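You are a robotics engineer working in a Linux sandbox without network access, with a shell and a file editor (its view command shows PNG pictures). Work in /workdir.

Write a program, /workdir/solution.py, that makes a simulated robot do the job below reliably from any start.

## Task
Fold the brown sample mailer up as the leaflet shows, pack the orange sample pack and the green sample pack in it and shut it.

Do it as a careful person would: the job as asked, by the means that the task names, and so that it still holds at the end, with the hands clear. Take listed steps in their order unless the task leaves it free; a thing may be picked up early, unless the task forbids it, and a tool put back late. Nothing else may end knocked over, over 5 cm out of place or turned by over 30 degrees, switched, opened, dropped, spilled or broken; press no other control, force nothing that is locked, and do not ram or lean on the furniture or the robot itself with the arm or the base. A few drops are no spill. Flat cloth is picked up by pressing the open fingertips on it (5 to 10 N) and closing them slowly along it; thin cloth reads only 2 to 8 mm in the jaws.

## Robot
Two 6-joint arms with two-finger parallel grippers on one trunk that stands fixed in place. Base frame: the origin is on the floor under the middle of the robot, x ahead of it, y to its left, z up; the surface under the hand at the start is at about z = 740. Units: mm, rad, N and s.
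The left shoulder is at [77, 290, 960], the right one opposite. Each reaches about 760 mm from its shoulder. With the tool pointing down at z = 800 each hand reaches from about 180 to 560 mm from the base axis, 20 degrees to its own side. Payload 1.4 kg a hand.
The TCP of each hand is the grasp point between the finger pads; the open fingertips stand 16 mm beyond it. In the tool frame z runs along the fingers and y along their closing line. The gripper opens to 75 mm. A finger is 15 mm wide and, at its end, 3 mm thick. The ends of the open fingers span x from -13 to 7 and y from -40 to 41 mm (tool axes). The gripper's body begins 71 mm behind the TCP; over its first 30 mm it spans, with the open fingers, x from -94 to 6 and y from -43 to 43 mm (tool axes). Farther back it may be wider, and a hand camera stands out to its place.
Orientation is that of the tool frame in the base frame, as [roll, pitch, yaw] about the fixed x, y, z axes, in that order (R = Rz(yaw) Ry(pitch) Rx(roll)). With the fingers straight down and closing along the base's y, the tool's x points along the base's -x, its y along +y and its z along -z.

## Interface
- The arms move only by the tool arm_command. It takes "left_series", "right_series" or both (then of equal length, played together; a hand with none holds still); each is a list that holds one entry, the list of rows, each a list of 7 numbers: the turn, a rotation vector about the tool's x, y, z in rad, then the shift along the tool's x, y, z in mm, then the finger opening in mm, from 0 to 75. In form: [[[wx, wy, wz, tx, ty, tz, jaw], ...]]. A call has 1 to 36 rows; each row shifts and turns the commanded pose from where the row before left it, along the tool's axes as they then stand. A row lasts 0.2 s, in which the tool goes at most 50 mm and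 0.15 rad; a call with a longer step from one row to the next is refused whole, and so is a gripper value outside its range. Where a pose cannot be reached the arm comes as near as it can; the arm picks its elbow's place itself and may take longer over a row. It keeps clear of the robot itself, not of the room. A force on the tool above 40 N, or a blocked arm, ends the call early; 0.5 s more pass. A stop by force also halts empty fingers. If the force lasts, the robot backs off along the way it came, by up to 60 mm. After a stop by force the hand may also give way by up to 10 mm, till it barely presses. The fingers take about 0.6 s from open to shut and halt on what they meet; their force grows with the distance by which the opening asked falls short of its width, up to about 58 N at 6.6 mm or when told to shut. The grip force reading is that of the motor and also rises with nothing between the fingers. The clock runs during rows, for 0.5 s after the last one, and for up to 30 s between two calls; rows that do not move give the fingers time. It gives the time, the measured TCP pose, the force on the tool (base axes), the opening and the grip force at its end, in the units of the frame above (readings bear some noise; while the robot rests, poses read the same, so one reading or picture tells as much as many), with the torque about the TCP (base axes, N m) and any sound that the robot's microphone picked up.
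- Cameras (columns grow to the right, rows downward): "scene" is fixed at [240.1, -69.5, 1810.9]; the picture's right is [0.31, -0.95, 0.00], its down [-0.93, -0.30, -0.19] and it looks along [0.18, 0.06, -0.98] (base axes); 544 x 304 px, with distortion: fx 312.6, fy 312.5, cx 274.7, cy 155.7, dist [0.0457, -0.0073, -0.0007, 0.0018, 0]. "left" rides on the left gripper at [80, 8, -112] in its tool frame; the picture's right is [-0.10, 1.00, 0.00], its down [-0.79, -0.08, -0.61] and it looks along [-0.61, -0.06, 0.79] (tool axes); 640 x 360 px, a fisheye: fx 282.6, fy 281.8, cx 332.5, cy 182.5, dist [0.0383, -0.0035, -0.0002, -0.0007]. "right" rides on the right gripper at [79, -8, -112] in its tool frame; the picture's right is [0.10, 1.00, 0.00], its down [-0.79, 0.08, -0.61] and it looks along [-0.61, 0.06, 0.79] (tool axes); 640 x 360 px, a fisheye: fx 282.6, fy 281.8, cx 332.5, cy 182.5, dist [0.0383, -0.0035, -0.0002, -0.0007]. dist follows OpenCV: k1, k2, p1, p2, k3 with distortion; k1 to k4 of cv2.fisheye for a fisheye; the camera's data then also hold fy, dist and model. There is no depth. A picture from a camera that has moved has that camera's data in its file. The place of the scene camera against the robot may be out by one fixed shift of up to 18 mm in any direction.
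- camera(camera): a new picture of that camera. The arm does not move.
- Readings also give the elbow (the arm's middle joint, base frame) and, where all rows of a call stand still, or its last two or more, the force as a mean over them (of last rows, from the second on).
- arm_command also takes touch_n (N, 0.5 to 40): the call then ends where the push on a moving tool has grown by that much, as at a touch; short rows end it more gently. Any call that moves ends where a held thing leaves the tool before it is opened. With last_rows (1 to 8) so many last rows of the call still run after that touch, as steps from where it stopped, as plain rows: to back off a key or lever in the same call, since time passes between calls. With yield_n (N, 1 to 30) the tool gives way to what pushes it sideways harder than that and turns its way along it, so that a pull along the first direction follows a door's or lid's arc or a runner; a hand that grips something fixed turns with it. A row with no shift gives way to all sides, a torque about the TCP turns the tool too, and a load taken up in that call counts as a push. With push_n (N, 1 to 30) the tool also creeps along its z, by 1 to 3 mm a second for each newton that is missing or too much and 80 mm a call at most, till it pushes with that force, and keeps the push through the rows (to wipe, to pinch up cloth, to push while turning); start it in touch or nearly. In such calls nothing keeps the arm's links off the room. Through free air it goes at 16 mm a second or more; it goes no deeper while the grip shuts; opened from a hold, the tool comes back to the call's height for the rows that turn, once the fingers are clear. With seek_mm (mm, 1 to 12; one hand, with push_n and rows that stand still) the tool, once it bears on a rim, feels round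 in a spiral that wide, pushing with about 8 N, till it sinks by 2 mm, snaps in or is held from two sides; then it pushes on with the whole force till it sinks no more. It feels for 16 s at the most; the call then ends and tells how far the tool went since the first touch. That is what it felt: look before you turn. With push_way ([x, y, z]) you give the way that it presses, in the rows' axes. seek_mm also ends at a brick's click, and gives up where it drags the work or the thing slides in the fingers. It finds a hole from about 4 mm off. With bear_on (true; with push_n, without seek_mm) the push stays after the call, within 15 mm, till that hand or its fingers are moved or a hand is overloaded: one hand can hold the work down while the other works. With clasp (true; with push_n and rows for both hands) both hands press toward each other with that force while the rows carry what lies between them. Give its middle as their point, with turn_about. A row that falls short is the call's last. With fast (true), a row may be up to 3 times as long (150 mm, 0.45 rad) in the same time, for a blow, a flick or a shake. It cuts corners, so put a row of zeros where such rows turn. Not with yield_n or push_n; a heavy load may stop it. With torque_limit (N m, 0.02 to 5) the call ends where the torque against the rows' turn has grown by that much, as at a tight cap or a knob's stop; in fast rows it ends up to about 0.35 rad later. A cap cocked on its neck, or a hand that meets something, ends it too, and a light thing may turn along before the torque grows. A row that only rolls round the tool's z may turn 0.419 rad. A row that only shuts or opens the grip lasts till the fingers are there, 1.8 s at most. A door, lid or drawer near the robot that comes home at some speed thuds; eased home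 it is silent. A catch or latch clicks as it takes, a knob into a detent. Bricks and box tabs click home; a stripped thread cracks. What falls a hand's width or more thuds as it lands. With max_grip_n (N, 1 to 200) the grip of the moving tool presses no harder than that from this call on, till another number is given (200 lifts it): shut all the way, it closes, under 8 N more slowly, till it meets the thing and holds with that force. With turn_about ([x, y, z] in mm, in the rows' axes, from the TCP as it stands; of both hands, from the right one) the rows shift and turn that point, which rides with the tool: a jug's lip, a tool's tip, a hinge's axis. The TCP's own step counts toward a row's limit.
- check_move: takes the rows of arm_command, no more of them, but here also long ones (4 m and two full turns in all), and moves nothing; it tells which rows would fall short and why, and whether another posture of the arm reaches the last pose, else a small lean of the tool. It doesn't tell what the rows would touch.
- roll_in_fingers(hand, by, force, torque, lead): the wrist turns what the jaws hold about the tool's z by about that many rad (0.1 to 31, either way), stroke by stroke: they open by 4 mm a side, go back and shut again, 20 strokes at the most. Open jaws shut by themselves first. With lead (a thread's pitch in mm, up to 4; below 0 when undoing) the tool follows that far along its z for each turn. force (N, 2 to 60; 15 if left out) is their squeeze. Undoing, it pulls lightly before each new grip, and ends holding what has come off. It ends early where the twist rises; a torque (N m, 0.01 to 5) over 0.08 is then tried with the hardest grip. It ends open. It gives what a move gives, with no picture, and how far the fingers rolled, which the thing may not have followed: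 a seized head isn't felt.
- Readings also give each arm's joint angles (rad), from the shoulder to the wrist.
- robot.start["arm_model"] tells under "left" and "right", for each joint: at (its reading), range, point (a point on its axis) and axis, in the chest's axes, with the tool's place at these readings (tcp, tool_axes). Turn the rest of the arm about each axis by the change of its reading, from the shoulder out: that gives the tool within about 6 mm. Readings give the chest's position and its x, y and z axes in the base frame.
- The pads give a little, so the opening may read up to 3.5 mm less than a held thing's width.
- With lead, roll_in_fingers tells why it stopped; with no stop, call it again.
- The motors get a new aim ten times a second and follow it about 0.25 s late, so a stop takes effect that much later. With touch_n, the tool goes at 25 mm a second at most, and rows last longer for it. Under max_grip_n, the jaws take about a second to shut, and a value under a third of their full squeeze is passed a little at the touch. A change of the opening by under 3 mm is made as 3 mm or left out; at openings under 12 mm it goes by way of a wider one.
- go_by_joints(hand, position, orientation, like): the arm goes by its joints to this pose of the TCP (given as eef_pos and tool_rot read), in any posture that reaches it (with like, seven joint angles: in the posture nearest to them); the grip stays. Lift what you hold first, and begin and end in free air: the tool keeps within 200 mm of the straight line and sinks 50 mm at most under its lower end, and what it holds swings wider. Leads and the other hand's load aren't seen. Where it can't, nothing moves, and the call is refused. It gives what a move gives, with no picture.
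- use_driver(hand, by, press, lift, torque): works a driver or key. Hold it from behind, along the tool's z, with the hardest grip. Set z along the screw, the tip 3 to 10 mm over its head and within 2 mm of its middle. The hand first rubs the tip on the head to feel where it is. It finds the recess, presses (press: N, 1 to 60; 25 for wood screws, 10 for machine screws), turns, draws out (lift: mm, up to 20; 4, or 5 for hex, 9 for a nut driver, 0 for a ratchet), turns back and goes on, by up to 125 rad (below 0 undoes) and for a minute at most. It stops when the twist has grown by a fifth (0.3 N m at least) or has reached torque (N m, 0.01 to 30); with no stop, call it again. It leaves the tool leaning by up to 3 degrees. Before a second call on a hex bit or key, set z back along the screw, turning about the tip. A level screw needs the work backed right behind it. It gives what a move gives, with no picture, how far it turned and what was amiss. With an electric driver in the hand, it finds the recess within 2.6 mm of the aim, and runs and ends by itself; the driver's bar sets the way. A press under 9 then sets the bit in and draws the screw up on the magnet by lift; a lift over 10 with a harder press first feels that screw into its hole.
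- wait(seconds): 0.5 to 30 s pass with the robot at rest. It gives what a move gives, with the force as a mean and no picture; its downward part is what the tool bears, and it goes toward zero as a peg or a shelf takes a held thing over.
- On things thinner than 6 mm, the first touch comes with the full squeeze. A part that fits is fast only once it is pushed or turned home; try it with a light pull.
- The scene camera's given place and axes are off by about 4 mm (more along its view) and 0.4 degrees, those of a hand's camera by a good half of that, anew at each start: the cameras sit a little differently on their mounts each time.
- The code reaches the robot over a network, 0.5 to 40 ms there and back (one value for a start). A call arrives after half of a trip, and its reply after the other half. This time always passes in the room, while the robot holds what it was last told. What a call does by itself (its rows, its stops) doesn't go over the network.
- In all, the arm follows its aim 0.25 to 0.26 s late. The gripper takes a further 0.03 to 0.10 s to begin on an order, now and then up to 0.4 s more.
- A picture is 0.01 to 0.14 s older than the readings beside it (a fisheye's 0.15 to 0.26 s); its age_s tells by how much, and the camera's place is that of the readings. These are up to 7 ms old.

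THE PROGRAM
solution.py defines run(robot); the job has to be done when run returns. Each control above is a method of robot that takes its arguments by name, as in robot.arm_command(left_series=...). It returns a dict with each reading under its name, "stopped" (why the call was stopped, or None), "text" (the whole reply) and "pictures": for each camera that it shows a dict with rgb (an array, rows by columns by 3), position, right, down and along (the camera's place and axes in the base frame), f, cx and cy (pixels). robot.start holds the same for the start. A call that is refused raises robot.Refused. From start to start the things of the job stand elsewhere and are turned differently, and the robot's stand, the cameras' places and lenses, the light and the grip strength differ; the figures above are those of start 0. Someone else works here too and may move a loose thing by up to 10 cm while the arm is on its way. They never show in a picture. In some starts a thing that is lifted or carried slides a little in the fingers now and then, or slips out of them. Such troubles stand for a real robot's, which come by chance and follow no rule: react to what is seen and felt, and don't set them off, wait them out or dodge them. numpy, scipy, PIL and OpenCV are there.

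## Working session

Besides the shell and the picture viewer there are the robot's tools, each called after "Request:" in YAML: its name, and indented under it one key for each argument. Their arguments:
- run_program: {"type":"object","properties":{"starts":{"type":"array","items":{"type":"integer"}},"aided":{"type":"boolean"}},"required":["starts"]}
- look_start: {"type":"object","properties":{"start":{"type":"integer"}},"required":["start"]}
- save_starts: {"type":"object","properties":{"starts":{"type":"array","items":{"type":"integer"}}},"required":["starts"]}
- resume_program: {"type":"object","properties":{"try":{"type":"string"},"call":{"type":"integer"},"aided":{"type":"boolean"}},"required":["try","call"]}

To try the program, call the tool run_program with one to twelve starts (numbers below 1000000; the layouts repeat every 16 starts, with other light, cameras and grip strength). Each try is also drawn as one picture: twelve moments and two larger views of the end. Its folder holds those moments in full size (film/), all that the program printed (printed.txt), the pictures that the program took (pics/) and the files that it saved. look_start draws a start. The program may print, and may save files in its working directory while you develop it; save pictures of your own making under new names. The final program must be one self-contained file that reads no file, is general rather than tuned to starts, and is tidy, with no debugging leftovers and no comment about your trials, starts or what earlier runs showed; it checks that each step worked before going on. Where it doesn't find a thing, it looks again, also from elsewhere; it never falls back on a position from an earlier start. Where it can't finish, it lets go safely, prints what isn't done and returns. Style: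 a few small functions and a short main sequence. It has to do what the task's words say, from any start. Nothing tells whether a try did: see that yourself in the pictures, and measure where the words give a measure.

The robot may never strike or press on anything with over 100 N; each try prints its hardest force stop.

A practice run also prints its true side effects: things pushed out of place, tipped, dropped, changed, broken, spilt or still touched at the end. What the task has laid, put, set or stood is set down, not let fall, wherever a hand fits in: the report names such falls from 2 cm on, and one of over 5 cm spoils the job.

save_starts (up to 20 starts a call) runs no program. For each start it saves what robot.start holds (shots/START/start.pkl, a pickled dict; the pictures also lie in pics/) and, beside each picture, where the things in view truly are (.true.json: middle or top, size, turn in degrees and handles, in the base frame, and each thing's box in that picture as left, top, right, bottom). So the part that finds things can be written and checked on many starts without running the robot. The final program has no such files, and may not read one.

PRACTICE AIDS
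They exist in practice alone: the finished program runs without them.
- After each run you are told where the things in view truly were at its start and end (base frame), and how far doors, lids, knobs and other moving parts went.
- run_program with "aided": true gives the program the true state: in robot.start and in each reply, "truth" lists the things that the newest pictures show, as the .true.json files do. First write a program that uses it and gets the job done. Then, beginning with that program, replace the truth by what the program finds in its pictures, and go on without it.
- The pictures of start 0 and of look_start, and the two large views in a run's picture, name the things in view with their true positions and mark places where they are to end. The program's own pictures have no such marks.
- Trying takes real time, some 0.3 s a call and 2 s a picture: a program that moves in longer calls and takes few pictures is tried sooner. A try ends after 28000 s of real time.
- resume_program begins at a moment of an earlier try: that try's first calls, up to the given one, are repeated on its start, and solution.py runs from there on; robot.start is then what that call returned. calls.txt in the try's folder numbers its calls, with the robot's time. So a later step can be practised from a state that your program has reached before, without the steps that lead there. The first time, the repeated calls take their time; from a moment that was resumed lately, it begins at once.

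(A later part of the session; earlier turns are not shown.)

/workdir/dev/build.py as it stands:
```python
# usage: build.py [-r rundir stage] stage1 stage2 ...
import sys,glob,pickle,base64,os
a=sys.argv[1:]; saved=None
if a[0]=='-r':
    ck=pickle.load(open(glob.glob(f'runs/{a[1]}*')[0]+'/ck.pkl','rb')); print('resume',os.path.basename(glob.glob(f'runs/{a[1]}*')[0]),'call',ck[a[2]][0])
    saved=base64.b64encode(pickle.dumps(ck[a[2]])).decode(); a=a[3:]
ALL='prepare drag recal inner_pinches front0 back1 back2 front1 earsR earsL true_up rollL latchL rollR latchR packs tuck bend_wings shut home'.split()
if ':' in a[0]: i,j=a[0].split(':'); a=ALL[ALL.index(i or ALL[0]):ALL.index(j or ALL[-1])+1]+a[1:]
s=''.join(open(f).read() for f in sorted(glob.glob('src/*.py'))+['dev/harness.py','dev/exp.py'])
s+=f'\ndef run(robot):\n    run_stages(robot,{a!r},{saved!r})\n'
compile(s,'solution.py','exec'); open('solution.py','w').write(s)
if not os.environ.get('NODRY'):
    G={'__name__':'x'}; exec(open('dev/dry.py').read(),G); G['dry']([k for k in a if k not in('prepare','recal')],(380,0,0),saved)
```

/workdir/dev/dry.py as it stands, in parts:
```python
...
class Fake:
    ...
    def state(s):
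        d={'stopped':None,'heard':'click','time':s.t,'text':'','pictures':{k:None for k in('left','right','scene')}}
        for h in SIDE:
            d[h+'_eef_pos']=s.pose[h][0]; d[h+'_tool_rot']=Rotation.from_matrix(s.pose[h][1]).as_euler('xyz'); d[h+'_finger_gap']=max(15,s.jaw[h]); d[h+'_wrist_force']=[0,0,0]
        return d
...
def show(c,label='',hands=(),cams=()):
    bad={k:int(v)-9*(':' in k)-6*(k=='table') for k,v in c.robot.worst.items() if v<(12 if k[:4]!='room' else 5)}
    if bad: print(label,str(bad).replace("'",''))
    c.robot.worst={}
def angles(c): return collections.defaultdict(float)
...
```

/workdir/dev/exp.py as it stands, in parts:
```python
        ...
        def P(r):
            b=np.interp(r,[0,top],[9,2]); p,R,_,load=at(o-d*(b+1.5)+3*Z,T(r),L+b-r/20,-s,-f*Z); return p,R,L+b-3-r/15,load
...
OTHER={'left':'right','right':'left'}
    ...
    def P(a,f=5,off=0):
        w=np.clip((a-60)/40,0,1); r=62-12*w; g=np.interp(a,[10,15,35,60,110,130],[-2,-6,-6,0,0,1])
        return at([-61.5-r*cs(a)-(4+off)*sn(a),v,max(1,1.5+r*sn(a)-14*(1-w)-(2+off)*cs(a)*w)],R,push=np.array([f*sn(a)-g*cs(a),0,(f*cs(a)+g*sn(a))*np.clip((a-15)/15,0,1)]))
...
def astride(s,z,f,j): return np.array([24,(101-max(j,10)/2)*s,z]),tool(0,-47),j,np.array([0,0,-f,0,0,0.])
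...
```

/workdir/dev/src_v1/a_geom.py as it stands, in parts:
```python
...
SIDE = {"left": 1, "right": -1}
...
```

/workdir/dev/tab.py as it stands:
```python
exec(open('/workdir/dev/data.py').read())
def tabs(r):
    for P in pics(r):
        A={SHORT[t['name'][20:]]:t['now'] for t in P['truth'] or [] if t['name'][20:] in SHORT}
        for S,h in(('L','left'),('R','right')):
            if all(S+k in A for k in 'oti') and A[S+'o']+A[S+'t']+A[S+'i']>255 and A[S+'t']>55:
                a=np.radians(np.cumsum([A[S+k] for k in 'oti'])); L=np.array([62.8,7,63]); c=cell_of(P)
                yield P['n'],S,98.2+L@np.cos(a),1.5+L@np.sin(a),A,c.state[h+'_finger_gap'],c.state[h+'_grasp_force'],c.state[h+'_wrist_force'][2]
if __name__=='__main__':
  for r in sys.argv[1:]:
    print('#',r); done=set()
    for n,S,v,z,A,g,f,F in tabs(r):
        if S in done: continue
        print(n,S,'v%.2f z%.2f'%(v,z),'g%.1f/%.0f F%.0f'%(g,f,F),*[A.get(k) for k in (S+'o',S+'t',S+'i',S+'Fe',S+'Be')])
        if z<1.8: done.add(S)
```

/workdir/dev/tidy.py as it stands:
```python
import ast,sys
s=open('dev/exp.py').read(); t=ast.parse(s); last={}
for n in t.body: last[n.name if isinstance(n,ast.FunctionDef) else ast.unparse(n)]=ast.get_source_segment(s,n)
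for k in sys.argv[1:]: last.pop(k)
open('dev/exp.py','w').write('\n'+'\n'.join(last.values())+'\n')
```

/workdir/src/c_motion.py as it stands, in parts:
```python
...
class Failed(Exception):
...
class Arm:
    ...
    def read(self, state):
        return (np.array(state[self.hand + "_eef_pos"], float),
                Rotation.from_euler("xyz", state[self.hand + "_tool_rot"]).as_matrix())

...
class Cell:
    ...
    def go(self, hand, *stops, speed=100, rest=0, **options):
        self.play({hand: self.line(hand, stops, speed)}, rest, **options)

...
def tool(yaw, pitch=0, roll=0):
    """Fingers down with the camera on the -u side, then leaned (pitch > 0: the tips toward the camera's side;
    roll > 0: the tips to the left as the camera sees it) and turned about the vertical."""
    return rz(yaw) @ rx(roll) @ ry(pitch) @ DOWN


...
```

```bash
cd /workdir && cat >> dev/exp.py <<'E'
def latch(c,h):
    s=SIDE[h]; o=OTHER[h]; P=lambda *a:astride(s,*a); c.clicks=0
    def press(j,want):
        z,f=13,5
        while True:
            c.go(h,P(z,f,j),speed=20,rest=2)
            if c.state[h+'_wrist_force'][2]>want and f>7 or f>26: break
            z,f=max(10,z-0.7),f+2.5
        show(c,'pressed %d'%f,[h],[o]); return z,f
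    c.go(h,P(16,0,13),P(14,3,19),speed=20,rest=1,max_grip_n=200); press(19,23)
    for force,want in ((10,26),(14,29),(8,29),(18,32)):
        c.go(h,P(18,0,19),speed=20,rest=1); show(c,'off',[h],[o])
        c.go(h,P(18,0,0),speed=20,rest=5,max_grip_n=force); show(c,'squeezed',[h],[o])
        z,f=press(0,want)
        c.go(h,P(z,f+2,14),speed=20,rest=5,max_grip_n=200); show(c,'eased',[h],[o])
        if c.clicks: break
    else: raise Failed('no click')
    c.go(h,P(9,3,14)); c.go(h,P(9,3,0),rest=2,max_grip_n=25); show(c,'holds',[h],[o]); c.locked.update({h+' outer':90,h+' rim':88,h+' inner':91,h+' front ear':90,h+' back ear':90}); c.angles.update(c.locked)
E
NODRY=1 python3 dev/build.py -r 108_start0 rollL latchL:latchR
```

```text
resume 108_start0 call 378
```

Request:
resume_program:
  try: "108_start0"
  call: 378
  aided: true

```text
start 0: the program ran to its end; ended at 621 s after 12 calls; force stops 1, the hardest at 40 N; side effects: sample mailer is still touched; sample mailer left side is still touched; sample mailer left inner is still touched; sample mailer left roll is still touched; picture: runs/109_start0/film.png
truly, at the start (base frame, mm): brown sample mailer middle [307.0, -7.0, 741.0], turned -90.0 degrees; orange sample pack middle [333.0, 301.0, 749.0], turned -58.0 degrees; brown sample mailer inside top [311.0, -7.0, 743.0], turned -90.0 degrees; green sample pack middle [406.0, -346.0, 749.0], turned 161.0 degrees; brown sample mailer left outer wall middle [306.0, 123.0, 741.0], turned to 0.0 degrees (shut 90.0, open 0.0); brown sample mailer left wall top middle [306.0, 158.0, 741.0], turned to 0.0 degrees (shut 90.0, open 0.0); brown sample mailer right wall top middle [308.0, -172.0, 741.0], turned to 0.0 degrees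 (shut 90.0, open 0.0); brown sample mailer right inner wall middle [308.0, -206.0, 741.0], turned to 0.0 degrees (shut 90.0, open 0.0); brown sample mailer right outer wall middle [308.0, -137.0, 741.0], turned to 0.0 degrees (shut 90.0, open 0.0); brown sample mailer left inner wall middle [306.0, 192.0, 741.0], turned to 0.0 degrees (shut 90.0, open 0.0); brown sample mailer right back ear middle [400.0, -129.0, 741.0], turned to 0.0 degrees (shut 90.0, open 0.0); brown sample mailer left back ear middle [398.0, 116.0, 741.0], turned to 0.0 degrees (shut 90.0, open 0.0); brown sample mailer left front ear middle [215.0, 115.0, 741.0], turned to -0.0 degrees (shut 90.0, open 0.0); brown sample mailer right front ear middle [216.0, -130.0, 741.0], turned to -0.0 degrees (shut 90.0, open 0.0); brown sample mailer right lid wing middle [493.0, -116.0, 741.0], turned to 0.0 degrees (shut 90.0, open 0.0); brown sample mailer back wall middle [400.0, -6.0, 741.0], turned to -0.0 degrees (shut 90.0, open 0.0)
truly, at the end (base frame, mm): brown sample mailer middle [388.0, -3.0, 741.0], turned -92.0 degrees; orange sample pack middle [367.0, 440.0, 749.0], turned 0.0 degrees; brown sample mailer inside top [392.0, -3.0, 743.0], turned -92.0 degrees; green sample pack middle [400.0, -386.0, 749.0], turned -180.0 degrees; brown sample mailer left back ear middle [425.0, 91.0, 772.0], turned to 89.6 degrees (shut 90.0, open 0.0); brown sample mailer left inner wall middle [391.0, 84.0, 776.0], turned to 97.9 degrees (shut 90.0, open 0.0); brown sample mailer left outer wall middle [392.0, 95.0, 773.0], turned to 90.0 degrees (shut 90.0, open 0.0); brown sample mailer left wall top middle [392.0, 92.0, 806.0], turned to 73.4 degrees (shut 90.0, open 0.0); brown sample mailer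 left front ear middle [357.0, 93.0, 773.0], turned to 89.6 degrees (shut 90.0, open 0.0); brown sample mailer right front ear middle [350.0, -95.0, 773.0], turned to 93.7 degrees (shut 90.0, open 0.0); brown sample mailer front wall middle [326.0, -1.0, 773.0], turned to 87.8 degrees (shut 90.0, open 0.0); brown sample mailer right back ear middle [419.0, -98.0, 772.0], turned to 91.5 degrees (shut 90.0, open 0.0); brown sample mailer back wall middle [450.0, -5.0, 773.0], turned to 90.3 degrees (shut 90.0, open 0.0); brown sample mailer right outer wall middle [384.0, -133.0, 742.0], turned to 0.0 degrees (shut 90.0, open 0.0); brown sample mailer left lid wing middle [493.0, 104.0, 850.0], turned to 1.3 degrees (shut 90.0, open 0.0); brown sample mailer right wall top middle [383.0, -168.0, 742.0], turned to -0.5 degrees (shut 90.0, open 0.0)
truly, parts that move: brown sample mailer left outer wall turns from 90 (shut) to 0 (open) degrees: 0 at the start, -0.1 to 90.6 on the way, 90 at the end; brown sample mailer left wall top turns from 90 (shut) to 0 (open) degrees: 0 at the start, -0.5 to 76 on the way, 73.4 at the end; brown sample mailer right wall top turns from 90 (shut) to 0 (open) degrees: 0 at the start, -0.6 to 11.2 on the way, -0.5 at the end; brown sample mailer right inner wall turns from 90 (shut) to 0 (open) degrees: 0 at the start, -0.1 to 41.9 on the way, 15.7 at the end; brown sample mailer right outer wall turns from 90 (shut) to 0 (open) degrees: 0 at the start, -0.1 to 0.7 on the way, 0 at the end; brown sample mailer left inner wall turns from 90 (shut) to 0 (open) degrees: 0 at the start, 0 to 128.2 on the way, 97.9 at the end; brown sample mailer right back ear turns from 90 (shut) to 0 (open) degrees: 0 at the start, -78.9 to 156.2 on the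 way, 91.5 at the end; brown sample mailer left back ear turns from 90 (shut) to 0 (open) degrees: 0 at the start, -78.9 to 153.2 on the way, 89.6 at the end
File "solution.py", line 511, in play
<run_path>.Failed: a move was stopped: stopped in row 2 (left hand): the force on the tool passed its limit at 40 N (the readings are from after the stop); the
```

```bash
cd /workdir && python3 dev/tab.py 109; python3 dev/p.py 109 latchL latchR | cut -c1-120
```

```text
# 109
382 L v80.70 z4.03 g18.8/2 F29 89.6 76.0 94.2 89.7 89.7
384 L v80.87 z5.46 g18.8/1 F-3 89.4 64.6 105.3 89.7 89.5
386 L v91.58 z4.37 g8.7/15 F-0 90.2 63.8 115.9 89.8 89.8
389 L v91.74 z4.00 g9.0/14 F29 90.1 67.2 112.8 89.7 89.7
# 109_start0
382 pressed 7: L[29 92 15] e[5 0 2] f[-9 3 29] g19/2 |[0 0 -1]| Lo=89 Lt=76 Li=94 F=87 B=90 LFe=89 RFe=93 LBe=89 RBe=91
384 off: L[30 91 20] e[6 -1 2] f[1 0 -3] g19/1 |[0 0 -1]| Lt=64 Li=105
386 squeezed: L[28 95 19] e[4 -1 1] f[3 -3 0] g9/15 |[0 0 -1]| Li=115
389 pressed 7: L[26 97 14] e[2 1 1] f[-6 1 29] g9/14 |[0 0 -1]| Lt=67 Li=112
[call 390 stopped: stopped in row 2 (left hand): the force on the tool passed its]
<run_path>.Failed: a move was stopped: stopped in row 2 (left hand): the force on the tool passed its limit at 40 N (the
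```

```bash
cd /workdir && cat >> dev/exp.py <<'E'
def astride(s,z,f,j,out=0): return np.array([24,(101-max(j,10)/2 if not out else 91+max(j,10)/2)*s,z]),tool(0,-47),j,np.array([0,out*s,-f,0,0,0.])
def latch(c,h):
    s=SIDE[h]; o=OTHER[h]; P=lambda *a:astride(s,*a); c.clicks=0
    def press(j,want,out=0):
        z,f=13.7,2.5
        while True:
            c.go(h,P(z,f,j,out),speed=20,rest=2,max_grip_n=200); print(round(c.state[h+'_wrist_force'][2]),end=' ')
            if c.state[h+'_wrist_force'][2]>want and f>4 or f>26 or c.clicks: break
            z,f=max(10,z-0.6),f+2
        show(c,'pressed %d'%f,[h],[o])
    c.go(h,P(16,0,13),P(14,2,19),speed=20,max_grip_n=200); press(19,22)
    for out,want in ((8,24),(11,27),(14,27),(8,30)):
        c.go(h,P(13.7,2.5,0),speed=20,rest=5,max_grip_n=40); c.go(h,P(13.7,2.5,0,out),speed=20,rest=1); show(c,'squeezed',[h],[o])
        press(13,want,out)
        if c.clicks: break
    else: raise Failed('no click')
    c.go(h,P(12.5,6,14),rest=2); show(c,'home',[h],[o]); c.go(h,P(9,3,14)); c.go(h,P(9,3,0),rest=2,max_grip_n=25); show(c,'holds',[h],[o]); c.locked.update({h+' outer':90,h+' rim':88,h+' inner':91,h+' front ear':90,h+' back ear':90}); c.angles.update(c.locked)
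E
NODRY=1 python3 dev/build.py -r 108_start0 rollL latchL:latchR
```

```text
resume 108_start0 call 378
```

Request:
resume_program:
  try: "108_start0"
  call: 378
  aided: true

```text
start 0: the program ran to its end; ended at 677 s after 63 calls; force stops 0; side effects: sample mailer right side is still touched; sample mailer right inner is still touched; sample mailer left side is still touched; sample mailer left inner is still touched; sample mailer right roll is still touched; sample mailer left roll is still touched; picture: runs/110_start0/film.png
truly, at the start (base frame, mm): brown sample mailer middle [307.0, -7.0, 741.0], turned -90.0 degrees; orange sample pack middle [333.0, 301.0, 749.0], turned -58.0 degrees; brown sample mailer inside top [311.0, -7.0, 743.0], turned -90.0 degrees; green sample pack middle [406.0, -346.0, 749.0], turned 161.0 degrees; brown sample mailer left outer wall middle [306.0, 123.0, 741.0], turned to 0.0 degrees (shut 90.0, open 0.0); brown sample mailer left wall top middle [306.0, 158.0, 741.0], turned to 0.0 degrees (shut 90.0, open 0.0); brown sample mailer right wall top middle [308.0, -172.0, 741.0], turned to 0.0 degrees (shut 90.0, open 0.0); brown sample mailer right inner wall middle [308.0, -206.0, 741.0], turned to 0.0 degrees (shut 90.0, open 0.0); brown sample mailer right outer wall middle [308.0, -137.0, 741.0], turned to 0.0 degrees (shut 90.0, open 0.0); brown sample mailer left inner wall middle [306.0, 192.0, 741.0], turned to 0.0 degrees (shut 90.0, open 0.0); brown sample mailer right back ear middle [400.0, -129.0, 741.0], turned to 0.0 degrees (shut 90.0, open 0.0); brown sample mailer left back ear middle [398.0, 116.0, 741.0], turned to 0.0 degrees (shut 90.0, open 0.0); brown sample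 mailer left front ear middle [215.0, 115.0, 741.0], turned to -0.0 degrees (shut 90.0, open 0.0); brown sample mailer right front ear middle [216.0, -130.0, 741.0], turned to -0.0 degrees (shut 90.0, open 0.0); brown sample mailer right lid wing middle [493.0, -116.0, 741.0], turned to 0.0 degrees (shut 90.0, open 0.0); brown sample mailer back wall middle [400.0, -6.0, 741.0], turned to -0.0 degrees (shut 90.0, open 0.0)
truly, at the end (base frame, mm): brown sample mailer middle [390.0, -4.0, 741.0], turned -92.0 degrees; orange sample pack middle [367.0, 440.0, 749.0], turned 0.0 degrees; brown sample mailer inside top [394.0, -4.0, 743.0], turned -92.0 degrees; green sample pack middle [400.0, -386.0, 749.0], turned -180.0 degrees; brown sample mailer right outer wall middle [387.0, -102.0, 773.0], turned to 90.4 degrees (shut 90.0, open 0.0); brown sample mailer left outer wall middle [394.0, 94.0, 773.0], turned to 90.0 degrees (shut 90.0, open 0.0); brown sample mailer left wall top middle [393.0, 91.0, 804.0], turned to 90.4 degrees (shut 90.0, open 0.0); brown sample mailer right front ear middle [352.0, -97.0, 772.0], turned to 90.0 degrees (shut 90.0, open 0.0); brown sample mailer left front ear middle [359.0, 92.0, 772.0], turned to 89.6 degrees (shut 90.0, open 0.0); brown sample mailer back wall middle [451.0, -6.0, 773.0], turned to 90.4 degrees (shut 90.0, open 0.0); brown sample mailer left lid wing middle [495.0, 103.0, 850.0], turned to 1.3 degrees (shut 90.0, open 0.0); brown sample mailer right lid wing middle [488.0, -118.0, 850.0], turned to 0.0 degrees (shut 90.0, open 0.0); brown sample mailer front wall middle [328.0, -2.0, 773.0], turned to 88.7 degrees (shut 90.0, open 0.0); brown sample mailer lid middle [491.0, -7.0, 849.0], turned to -42.2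 degrees (shut 90.0, open 0.0); brown sample mailer tuck flap middle [550.0, -9.0, 914.0], turned to -1.3 degrees (shut 90.0, open 0.0); mailer leaflet middle [803.0, -16.0, 873.0], turned -99.0 degrees
truly, parts that move: brown sample mailer left outer wall turns from 90 (shut) to 0 (open) degrees: 0 at the start, 0 to 90.6 on the way, 90 at the end; brown sample mailer left wall top turns from 90 (shut) to 0 (open) degrees: 0 at the start, 0 to 90.4 on the way, 90.4 at the end; brown sample mailer right wall top turns from 90 (shut) to 0 (open) degrees: 0 at the start, -0.5 to 90.3 on the way, 90.3 at the end; brown sample mailer right inner wall turns from 90 (shut) to 0 (open) degrees: 0 at the start, 0 to 128.3 on the way, 90.2 at the end; brown sample mailer right outer wall turns from 90 (shut) to 0 (open) degrees: 0 at the start, 0 to 90.5 on the way, 90.4 at the end; brown sample mailer left inner wall turns from 90 (shut) to 0 (open) degrees: 0 at the start, 0 to 128.2 on the way, 90.1 at the end; brown sample mailer right back ear turns from 90 (shut) to 0 (open) degrees: 0 at the start, 0 to 91.5 on the way, 89.9 at the end; brown sample mailer left back ear turns from 90 (shut) to 0 (open) degrees: 0 at the start, 0 to 90.1 on the way, 89.7 at the end
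[ 30.3 -94.9 16.2] e[6.3 1.1 7.2] f[-2 -2 17] g9/33 |box [ 3.1 -1.6 -0.5] z0 t0| Lo=90 Lt=90 Li=90 Ro=90 Rt=90 Ri=90 B=90 LFe=89 RFe=90 RBe=89 Lw=1
441 after latchR: |box [ 3.1 -1.6 -0.5] z0 t0| Lw=1
```

```bash
cd /workdir && python3 dev/tab.py 110; python3 dev/p.py 110 latchL latchR | cut -c1-120
```

```text
# 110
383 L v80.69 z4.05 g19.0/2 F26 89.2 76.9 93.3 89.7 None
386 L v91.81 z3.61 g8.7/37 F4 89.9 70.8 109.4 89.6 89.6
390 L v90.44 z3.79 g12.6/0 F27 89.9 69.4 109.5 89.6 89.6
393 L v91.72 z3.65 g8.7/38 F7 90.0 70.4 109.7 89.6 89.6
397 L v91.42 z2.52 g11.8/0 F18 89.7 80.3 99.8 89.5 89.6
399 L v91.64 z1.30 g15.4/2 F20 90.4 89.6 90.8 90.0 90.0
428 R v80.27 z4.91 g18.8/1 F23 89.2 70.6 99.0 89.6 89.5
431 R v91.77 z3.49 g8.7/39 F10 89.9 71.9 108.3 89.6 89.6
435 R v90.52 z2.42 g12.0/0 F18 89.6 81.3 98.0 89.5 89.5
437 R v91.59 z2.18 g15.4/1 F18 90.4 82.4 97.9 90.0 90.0
440 R v91.75 z1.22 g9.0/33 F17 90.4 90.3 90.2 90.0 89.9
# 110_start0
17 21 26 383 pressed 6: L[30 92 16] e[6 0 4] f[-11 4 26] g19/2 |[0 0 -1]| Lo=89 Lt=76 Li=93 F=87 B=90 LFe=89 RFe=93 RBe=
386 squeezed: L[29 99 18] e[5 3 4] f[4 -12 4] g9/37 |[0 0 -1]| Lt=70 Li=109 LBe=89
6 16 27 390 pressed 6: L[28 102 13] e[4 4 1] f[-9 -5 27] g13/0 |[0 0 -1]|
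393 squeezed: L[29 100 17] e[5 4 3] f[-3 -7 7] g9/38 |[0 0 -1]|
9 15 [call 396 heard: click, click]
18 397 pressed 6: L[27 103 14] e[3 6 1] f[-2 -9 18] g12/0 |[0 0 -1]| Lt=80 Li=99
399 home: L[28 94 15] e[4 0 2] f[-4 3 20] g15/2 |[0 0 -1]| Lt=89 Li=90 F=88
402 holds: L[31 95 16] e[7 -1 7] f[-6 3 20] g9/38 |[0 0 -1]|
407 LOOK [388 0 -1] s405 err[1 0 -1] F=88 B=90 lid=-41 Ri=14
416 under: R[-3 -224 8] e[0 -1 2] f[0 -2 -2] |[1 0 -1]| Ri=16
418 up: R[15 -110 111] e[0 -4 -3] f[-3 -2 2] Ro=71 Rt=7 Ri=29
420 260: R[30 -92 32] e[10 3 8] f[-1 0 9] g14/8 |[2 0 -1]| Ro=90 Rt=42 Ri=127 RFe=90
14 18 22 23 428 pressed 8: R[30 -92 17] e[6 0 5] f[-4 1 23] g19/1 |[2 -1 0]| Rt=70 Ri=99
431 squeezed: R[30 -99 18] e[6 -3 4] f[-2 6 10] g9/39 |[2 -1 0]| Ri=108
7 13 [call 434 heard: click, click]
18 435 pressed 6: R[28 -102 14] e[4 -4 2] f[-2 5 18] g12/0 |[3 -2 0]| Rt=81 Ri=98
437 home: R[29 -93 16] e[5 1 3] f[-2 -2 18] g15/1 |[3 -2 0]|
440 holds: R[30 -95 16] e[6 1 7] f[-2 -2 17] g9/33 |[3 -2 0]| Rt=90 Ri=90
```

```bash
cd /workdir && cat >> dev/exp.py <<'E'
def latch(c,h):
    s=SIDE[h]; o=OTHER[h]; P=lambda *a:astride(s,*a); c.clicks=0
    def press(j,want,out=0):
        z,f=13.7,2.5
        while True:
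            c.go(h,P(z,f,j,out),speed=20,rest=2); print(round(c.state[h+'_wrist_force'][2]),end=' ')
            if c.state[h+'_wrist_force'][2]>want and f>4 or f>26 or c.clicks: break
            z,f=max(10,z-0.6),f+2
        show(c,'pressed %d'%f,[h],[o])
    c.go(h,P(16,0,13),P(14,2,19),speed=20,max_grip_n=200); press(19,23)
    for force,out in ((6,8),(7.5,11),(12,12),(4,8)):
        c.go(h,P(17,0,16),speed=20); c.go(h,P(17,0,0),speed=20,rest=8,max_grip_n=force); c.go(h,P(16,0,0,out),speed=20,rest=1); show(c,'squeezed',[h],[o])
        press(0,25,out)
        if c.clicks: break
    else: raise Failed('no click')
    c.go(h,P(12.5,6,14),rest=2); show(c,'home',[h],[o]); c.go(h,P(9,3,14)); c.go(h,P(9,3,0),rest=2,max_grip_n=25); show(c,'holds',[h],[o]); c.locked.update({h+' outer':90,h+' rim':88,h+' inner':91,h+' front ear':90,h+' back ear':90}); c.angles.update(c.locked)
E
NODRY=1 python3 dev/build.py -r 108_start0 rollL latchL:latchR
```

```text
resume 108_start0 call 378
```

Request:
resume_program:
  try: "108_start0"
  call: 378
  aided: true

```text
start 0: the program ran to its end; ended at 698 s after 84 calls; force stops 0; side effects: sample mailer right side is still touched; sample mailer right inner is still touched; sample mailer left side is still touched; sample mailer left inner is still touched; sample mailer right roll is still touched; sample mailer left roll is still touched; picture: runs/111_start0/film.png
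truly, at the start (base frame, mm): brown sample mailer middle [307.0, -7.0, 741.0], turned -90.0 degrees; orange sample pack middle [333.0, 301.0, 749.0], turned -58.0 degrees; brown sample mailer inside top [311.0, -7.0, 743.0], turned -90.0 degrees; green sample pack middle [406.0, -346.0, 749.0], turned 161.0 degrees; brown sample mailer left outer wall middle [306.0, 123.0, 741.0], turned to 0.0 degrees (shut 90.0, open 0.0); brown sample mailer left wall top middle [306.0, 158.0, 741.0], turned to 0.0 degrees (shut 90.0, open 0.0); brown sample mailer right wall top middle [308.0, -172.0, 741.0], turned to 0.0 degrees (shut 90.0, open 0.0); brown sample mailer right inner wall middle [308.0, -206.0, 741.0], turned to 0.0 degrees (shut 90.0, open 0.0); brown sample mailer right outer wall middle [308.0, -137.0, 741.0], turned to 0.0 degrees (shut 90.0, open 0.0); brown sample mailer left inner wall middle [306.0, 192.0, 741.0], turned to 0.0 degrees (shut 90.0, open 0.0); brown sample mailer right back ear middle [400.0, -129.0, 741.0], turned to 0.0 degrees (shut 90.0, open 0.0); brown sample mailer left back ear middle [398.0, 116.0, 741.0], turned to 0.0 degrees (shut 90.0, open 0.0); brown sample mailer left front ear middle [215.0, 115.0, 741.0], turned to -0.0 degrees (shut 90.0, open 0.0); brown sample mailer right front ear middle [216.0, -130.0, 741.0], turned to -0.0 degrees (shut 90.0, open 0.0); brown sample mailer right lid wing middle [493.0, -116.0, 741.0], turned to 0.0 degrees (shut 90.0, open 0.0); brown sample mailer back wall middle [400.0, -6.0, 741.0], turned to -0.0 degrees (shut 90.0, open 0.0)
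truly, at the end (base frame, mm): brown sample mailer middle [391.0, -4.0, 741.0], turned -92.0 degrees; orange sample pack middle [367.0, 440.0, 749.0], turned 0.0 degrees; brown sample mailer inside top [395.0, -5.0, 743.0], turned -92.0 degrees; green sample pack middle [400.0, -386.0, 749.0], turned -180.0 degrees; brown sample mailer right outer wall middle [387.0, -102.0, 773.0], turned to 90.4 degrees (shut 90.0, open 0.0); brown sample mailer left outer wall middle [394.0, 94.0, 773.0], turned to 89.6 degrees (shut 90.0, open 0.0); brown sample mailer left wall top middle [394.0, 91.0, 805.0], turned to 90.2 degrees (shut 90.0, open 0.0); brown sample mailer right front ear middle [352.0, -98.0, 772.0], turned to 90.0 degrees (shut 90.0, open 0.0); brown sample mailer left front ear middle [360.0, 92.0, 772.0], turned to 89.5 degrees (shut 90.0, open 0.0); brown sample mailer back wall middle [452.0, -7.0, 773.0], turned to 90.3 degrees (shut 90.0, open 0.0); brown sample mailer left lid wing middle [496.0, 102.0, 850.0], turned to 1.3 degrees (shut 90.0, open 0.0); brown sample mailer right lid wing middle [488.0, -119.0, 850.0], turned to 0.0 degrees (shut 90.0, open 0.0); brown sample mailer front wall middle [328.0, -2.0, 773.0], turned to 88.4 degrees (shut 90.0, open 0.0); brown sample mailer lid middle [492.0, -8.0, 849.0], turned to -42.2 degrees (shut 90.0, open 0.0); brown sample mailer tuck flap middle [551.0, -11.0, 914.0], turned to -1.3 degrees (shut 90.0, open 0.0); mailer leaflet middle [803.0, -16.0, 873.0], turned -99.0 degrees
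truly, parts that move: brown sample mailer left outer wall turns from 90 (shut) to 0 (open) degrees: 0 at the start, 0 to 90.6 on the way, 89.6 at the end; brown sample mailer left wall top turns from 90 (shut) to 0 (open) degrees: 0 at the start, 0 to 90.4 on the way, 90.2 at the end; brown sample mailer right wall top turns from 90 (shut) to 0 (open) degrees: 0 at the start, -0.5 to 90.7 on the way, 90.7 at the end; brown sample mailer right inner wall turns from 90 (shut) to 0 (open) degrees: 0 at the start, 0 to 130.1 on the way, 89.8 at the end; brown sample mailer right outer wall turns from 90 (shut) to 0 (open) degrees: 0 at the start, 0 to 90.5 on the way, 90.4 at the end; brown sample mailer left inner wall turns from 90 (shut) to 0 (open) degrees: 0 at the start, 0 to 128.2 on the way, 90.2 at the end; brown sample mailer right back ear turns from 90 (shut) to 0 (open) degrees: 0 at the start, 0 to 91.5 on the way, 89.9 at the end; brown sample mailer left back ear turns from 90 (shut) to 0 (open) degrees: 0 at the start, 0 to 90.1 on the way, 89.9 at the end
0.2 -96.3 14.1] e[ 6.2 -0.3 5.1] f[-11 -3 28] g9/36 |box [ 2.3 -1.8 -0.6] z0 t0| Lo=89 Lt=90 Li=90 Ro=90 Rt=90 Ri=89 B=90 LFe=89 RFe=90 RBe=89 Lw=1
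462 after latchR: |box [ 2.3 -1.8 -0.6] z0 t0| Lw=1
```

```bash
cd /workdir && python3 dev/tab.py 111; python3 dev/p.py 111 latchL latchR | cut -c1-120
```

```text
# 111
383 L v80.69 z4.04 g19.0/2 F26 89.2 77.0 93.2 89.7 None
387 L v91.73 z3.68 g8.7/24 F8 90.0 70.1 110.0 89.6 89.6
390 L v91.69 z3.57 g8.7/23 F28 90.0 71.1 109.0 89.6 89.6
394 L v91.60 z3.91 g9.0/4 F7 90.0 68.1 111.8 89.6 89.6
398 L v91.63 z2.50 g9.2/6 F26 89.7 80.4 99.9 89.5 89.6
400 L v90.94 z2.25 g14.6/1 F17 90.4 81.8 97.9 90.0 90.0
403 L v91.75 z1.22 g8.7/38 F24 90.3 90.4 90.1 89.9 89.9
428 R v80.47 z4.07 g19.0/2 F27 89.2 77.1 92.9 90.0 90.0
432 R v91.71 z3.93 g8.7/23 F10 90.0 67.9 112.1 89.6 89.6
435 R v91.67 z3.83 g8.7/23 F27 90.0 68.8 111.2 89.6 89.6
439 R v91.72 z4.20 g8.7/21 F9 90.1 65.4 114.5 89.7 89.7
442 R v91.79 z4.10 g8.7/21 F26 90.1 66.3 113.7 89.7 89.7
446 R v91.65 z4.04 g8.7/26 F16 90.1 66.9 113.0 89.7 89.7
449 R v91.73 z3.97 g8.7/26 F26 90.1 67.5 112.5 89.6 89.6
453 R v91.70 z4.15 g9.2/7 F11 90.1 65.9 114.0 89.7 89.7
456 R v91.75 z2.53 g9.2/6 F25 89.7 80.2 100.2 89.5 89.6
458 R v91.64 z1.25 g14.6/1 F24 89.9 90.5 89.9 89.6 89.6
# 111_start0
17 21 26 383 pressed 6: L[30 92 16] e[6 0 4] f[-11 4 26] g19/2 |[0 0 -1]| Lo=89 Lt=77 Li=93 F=87 B=90 LFe=89 RFe=93 RBe=
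387 squeezed: L[28 99 18] e[4 3 2] f[-3 -6 8] g9/24 Lt=70 Li=110 LBe=89
25 28 390 pressed 4: L[26 100 13] e[2 4 0] f[-14 -2 28] g9/23 |[0 0 -1]|
394 squeezed: L[28 100 18] e[4 4 2] f[2 -11 7] g9/4 |[0 0 -1]|
22 22 [call 397 heard: click, click]
26 398 pressed 6: L[24 102 10] e[0 6 -2] f[-7 -5 26] g9/6 |[0 0 -1]| Lt=80 Li=99
400 home: L[27 93 16] e[3 -1 3] f[-5 3 17] g15/1 |[0 0 -1]| F=88
403 holds: L[28 96 15] e[4 0 6] f[-8 2 24] g9/38 |[0 0 -1]| Lt=90 Li=90
408 LOOK [389 0 -1] s389 err[0 0 -1] F=88 B=90 lid=-42 Ri=14
416 under: R[-3 -224 7] e[0 -1 1] f[2 -2 -3] |[0 0 -1]| Ri=15
418 up: R[14 -108 110] e[-1 -2 -3] f[-1 -1 2] |[1 0 -1]| Ro=72 Rt=7 Ri=29
420 260: R[29 -92 31] e[9 3 6] f[-4 -2 8] g15/14 |[1 0 -1]| Ro=90 Rt=38 Ri=130 RFe=90
14 15 15 22 27 428 pressed 10: R[30 -91 14] e[6 0 3] f[-5 -3 27] g19/2 |[1 0 -1]| Rt=77 Ri=92
432 squeezed: R[29 -98 17] e[5 -2 1] f[2 8 10] g9/23 |[1 -1 -1]| Rt=67 Ri=112
24 27 435 pressed 4: R[27 -101 14] e[3 -5 1] f[-4 10 27] g9/23 |[1 -1 -1]|
439 squeezed: R[28 -101 18] e[4 -5 2] f[-2 10 9] g9/21 |[1 -2 -1]|
26 26 442 pressed 4: R[25 -104 12] e[1 -8 -2] f[-8 9 26] g9/21 |[1 -2 -1]|
446 squeezed: R[28 -101 17] e[4 -5 1] f[-5 9 16] g9/26 |[1 -2 -1]|
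26 26 449 pressed 4: R[25 -105 11] e[1 -9 -2] f[-9 8 26] g9/26 |[1 -2 -1]|
453 squeezed: R[28 -100 17] e[4 -4 1] f[-6 4 11] g9/7 |[1 -2 -1]|
25 [call 455 heard: click, click]
25 456 pressed 4: R[27 -101 14] e[3 -5 1] f[-8 8 25] g9/6 |[1 -2 -1]| Rt=80 Ri=100
458 home: R[28 -94 14] e[4 0 1] f[-10 -3 24] g15/1 |[1 -2 -1]| Rt=90 Ri=89
461 holds: R[30 -96 14] e[6 0 5] f[-11 -3 28] g9/36 |[2 -2 -1]|
```

```bash
cd /workdir && python3 - <<'E'
s=open('dev/exp.py').read()
a=s.rindex("    for force,out in ((6,8)"); b=s.rindex("        if c.clicks: break")
s=s[:a]+"""    for force in (3,4,2,5,3,6,4,8):
        c.go(h,P(17,0,14),speed=20); c.go(h,P(17,0,0),speed=20,rest=8,max_grip_n=force); c.go(h,P(16,0,0,8),speed=20,rest=3); show(c,'squeezed',[h],[o])
        if c.state[h+'_grasp_force']<15: press(0,26,8)
"""+s[b:]
open('dev/exp.py','w').write(s)
E
python3 dev/tidy.py; NODRY=1 python3 dev/build.py :
```

```text
(no output)
```

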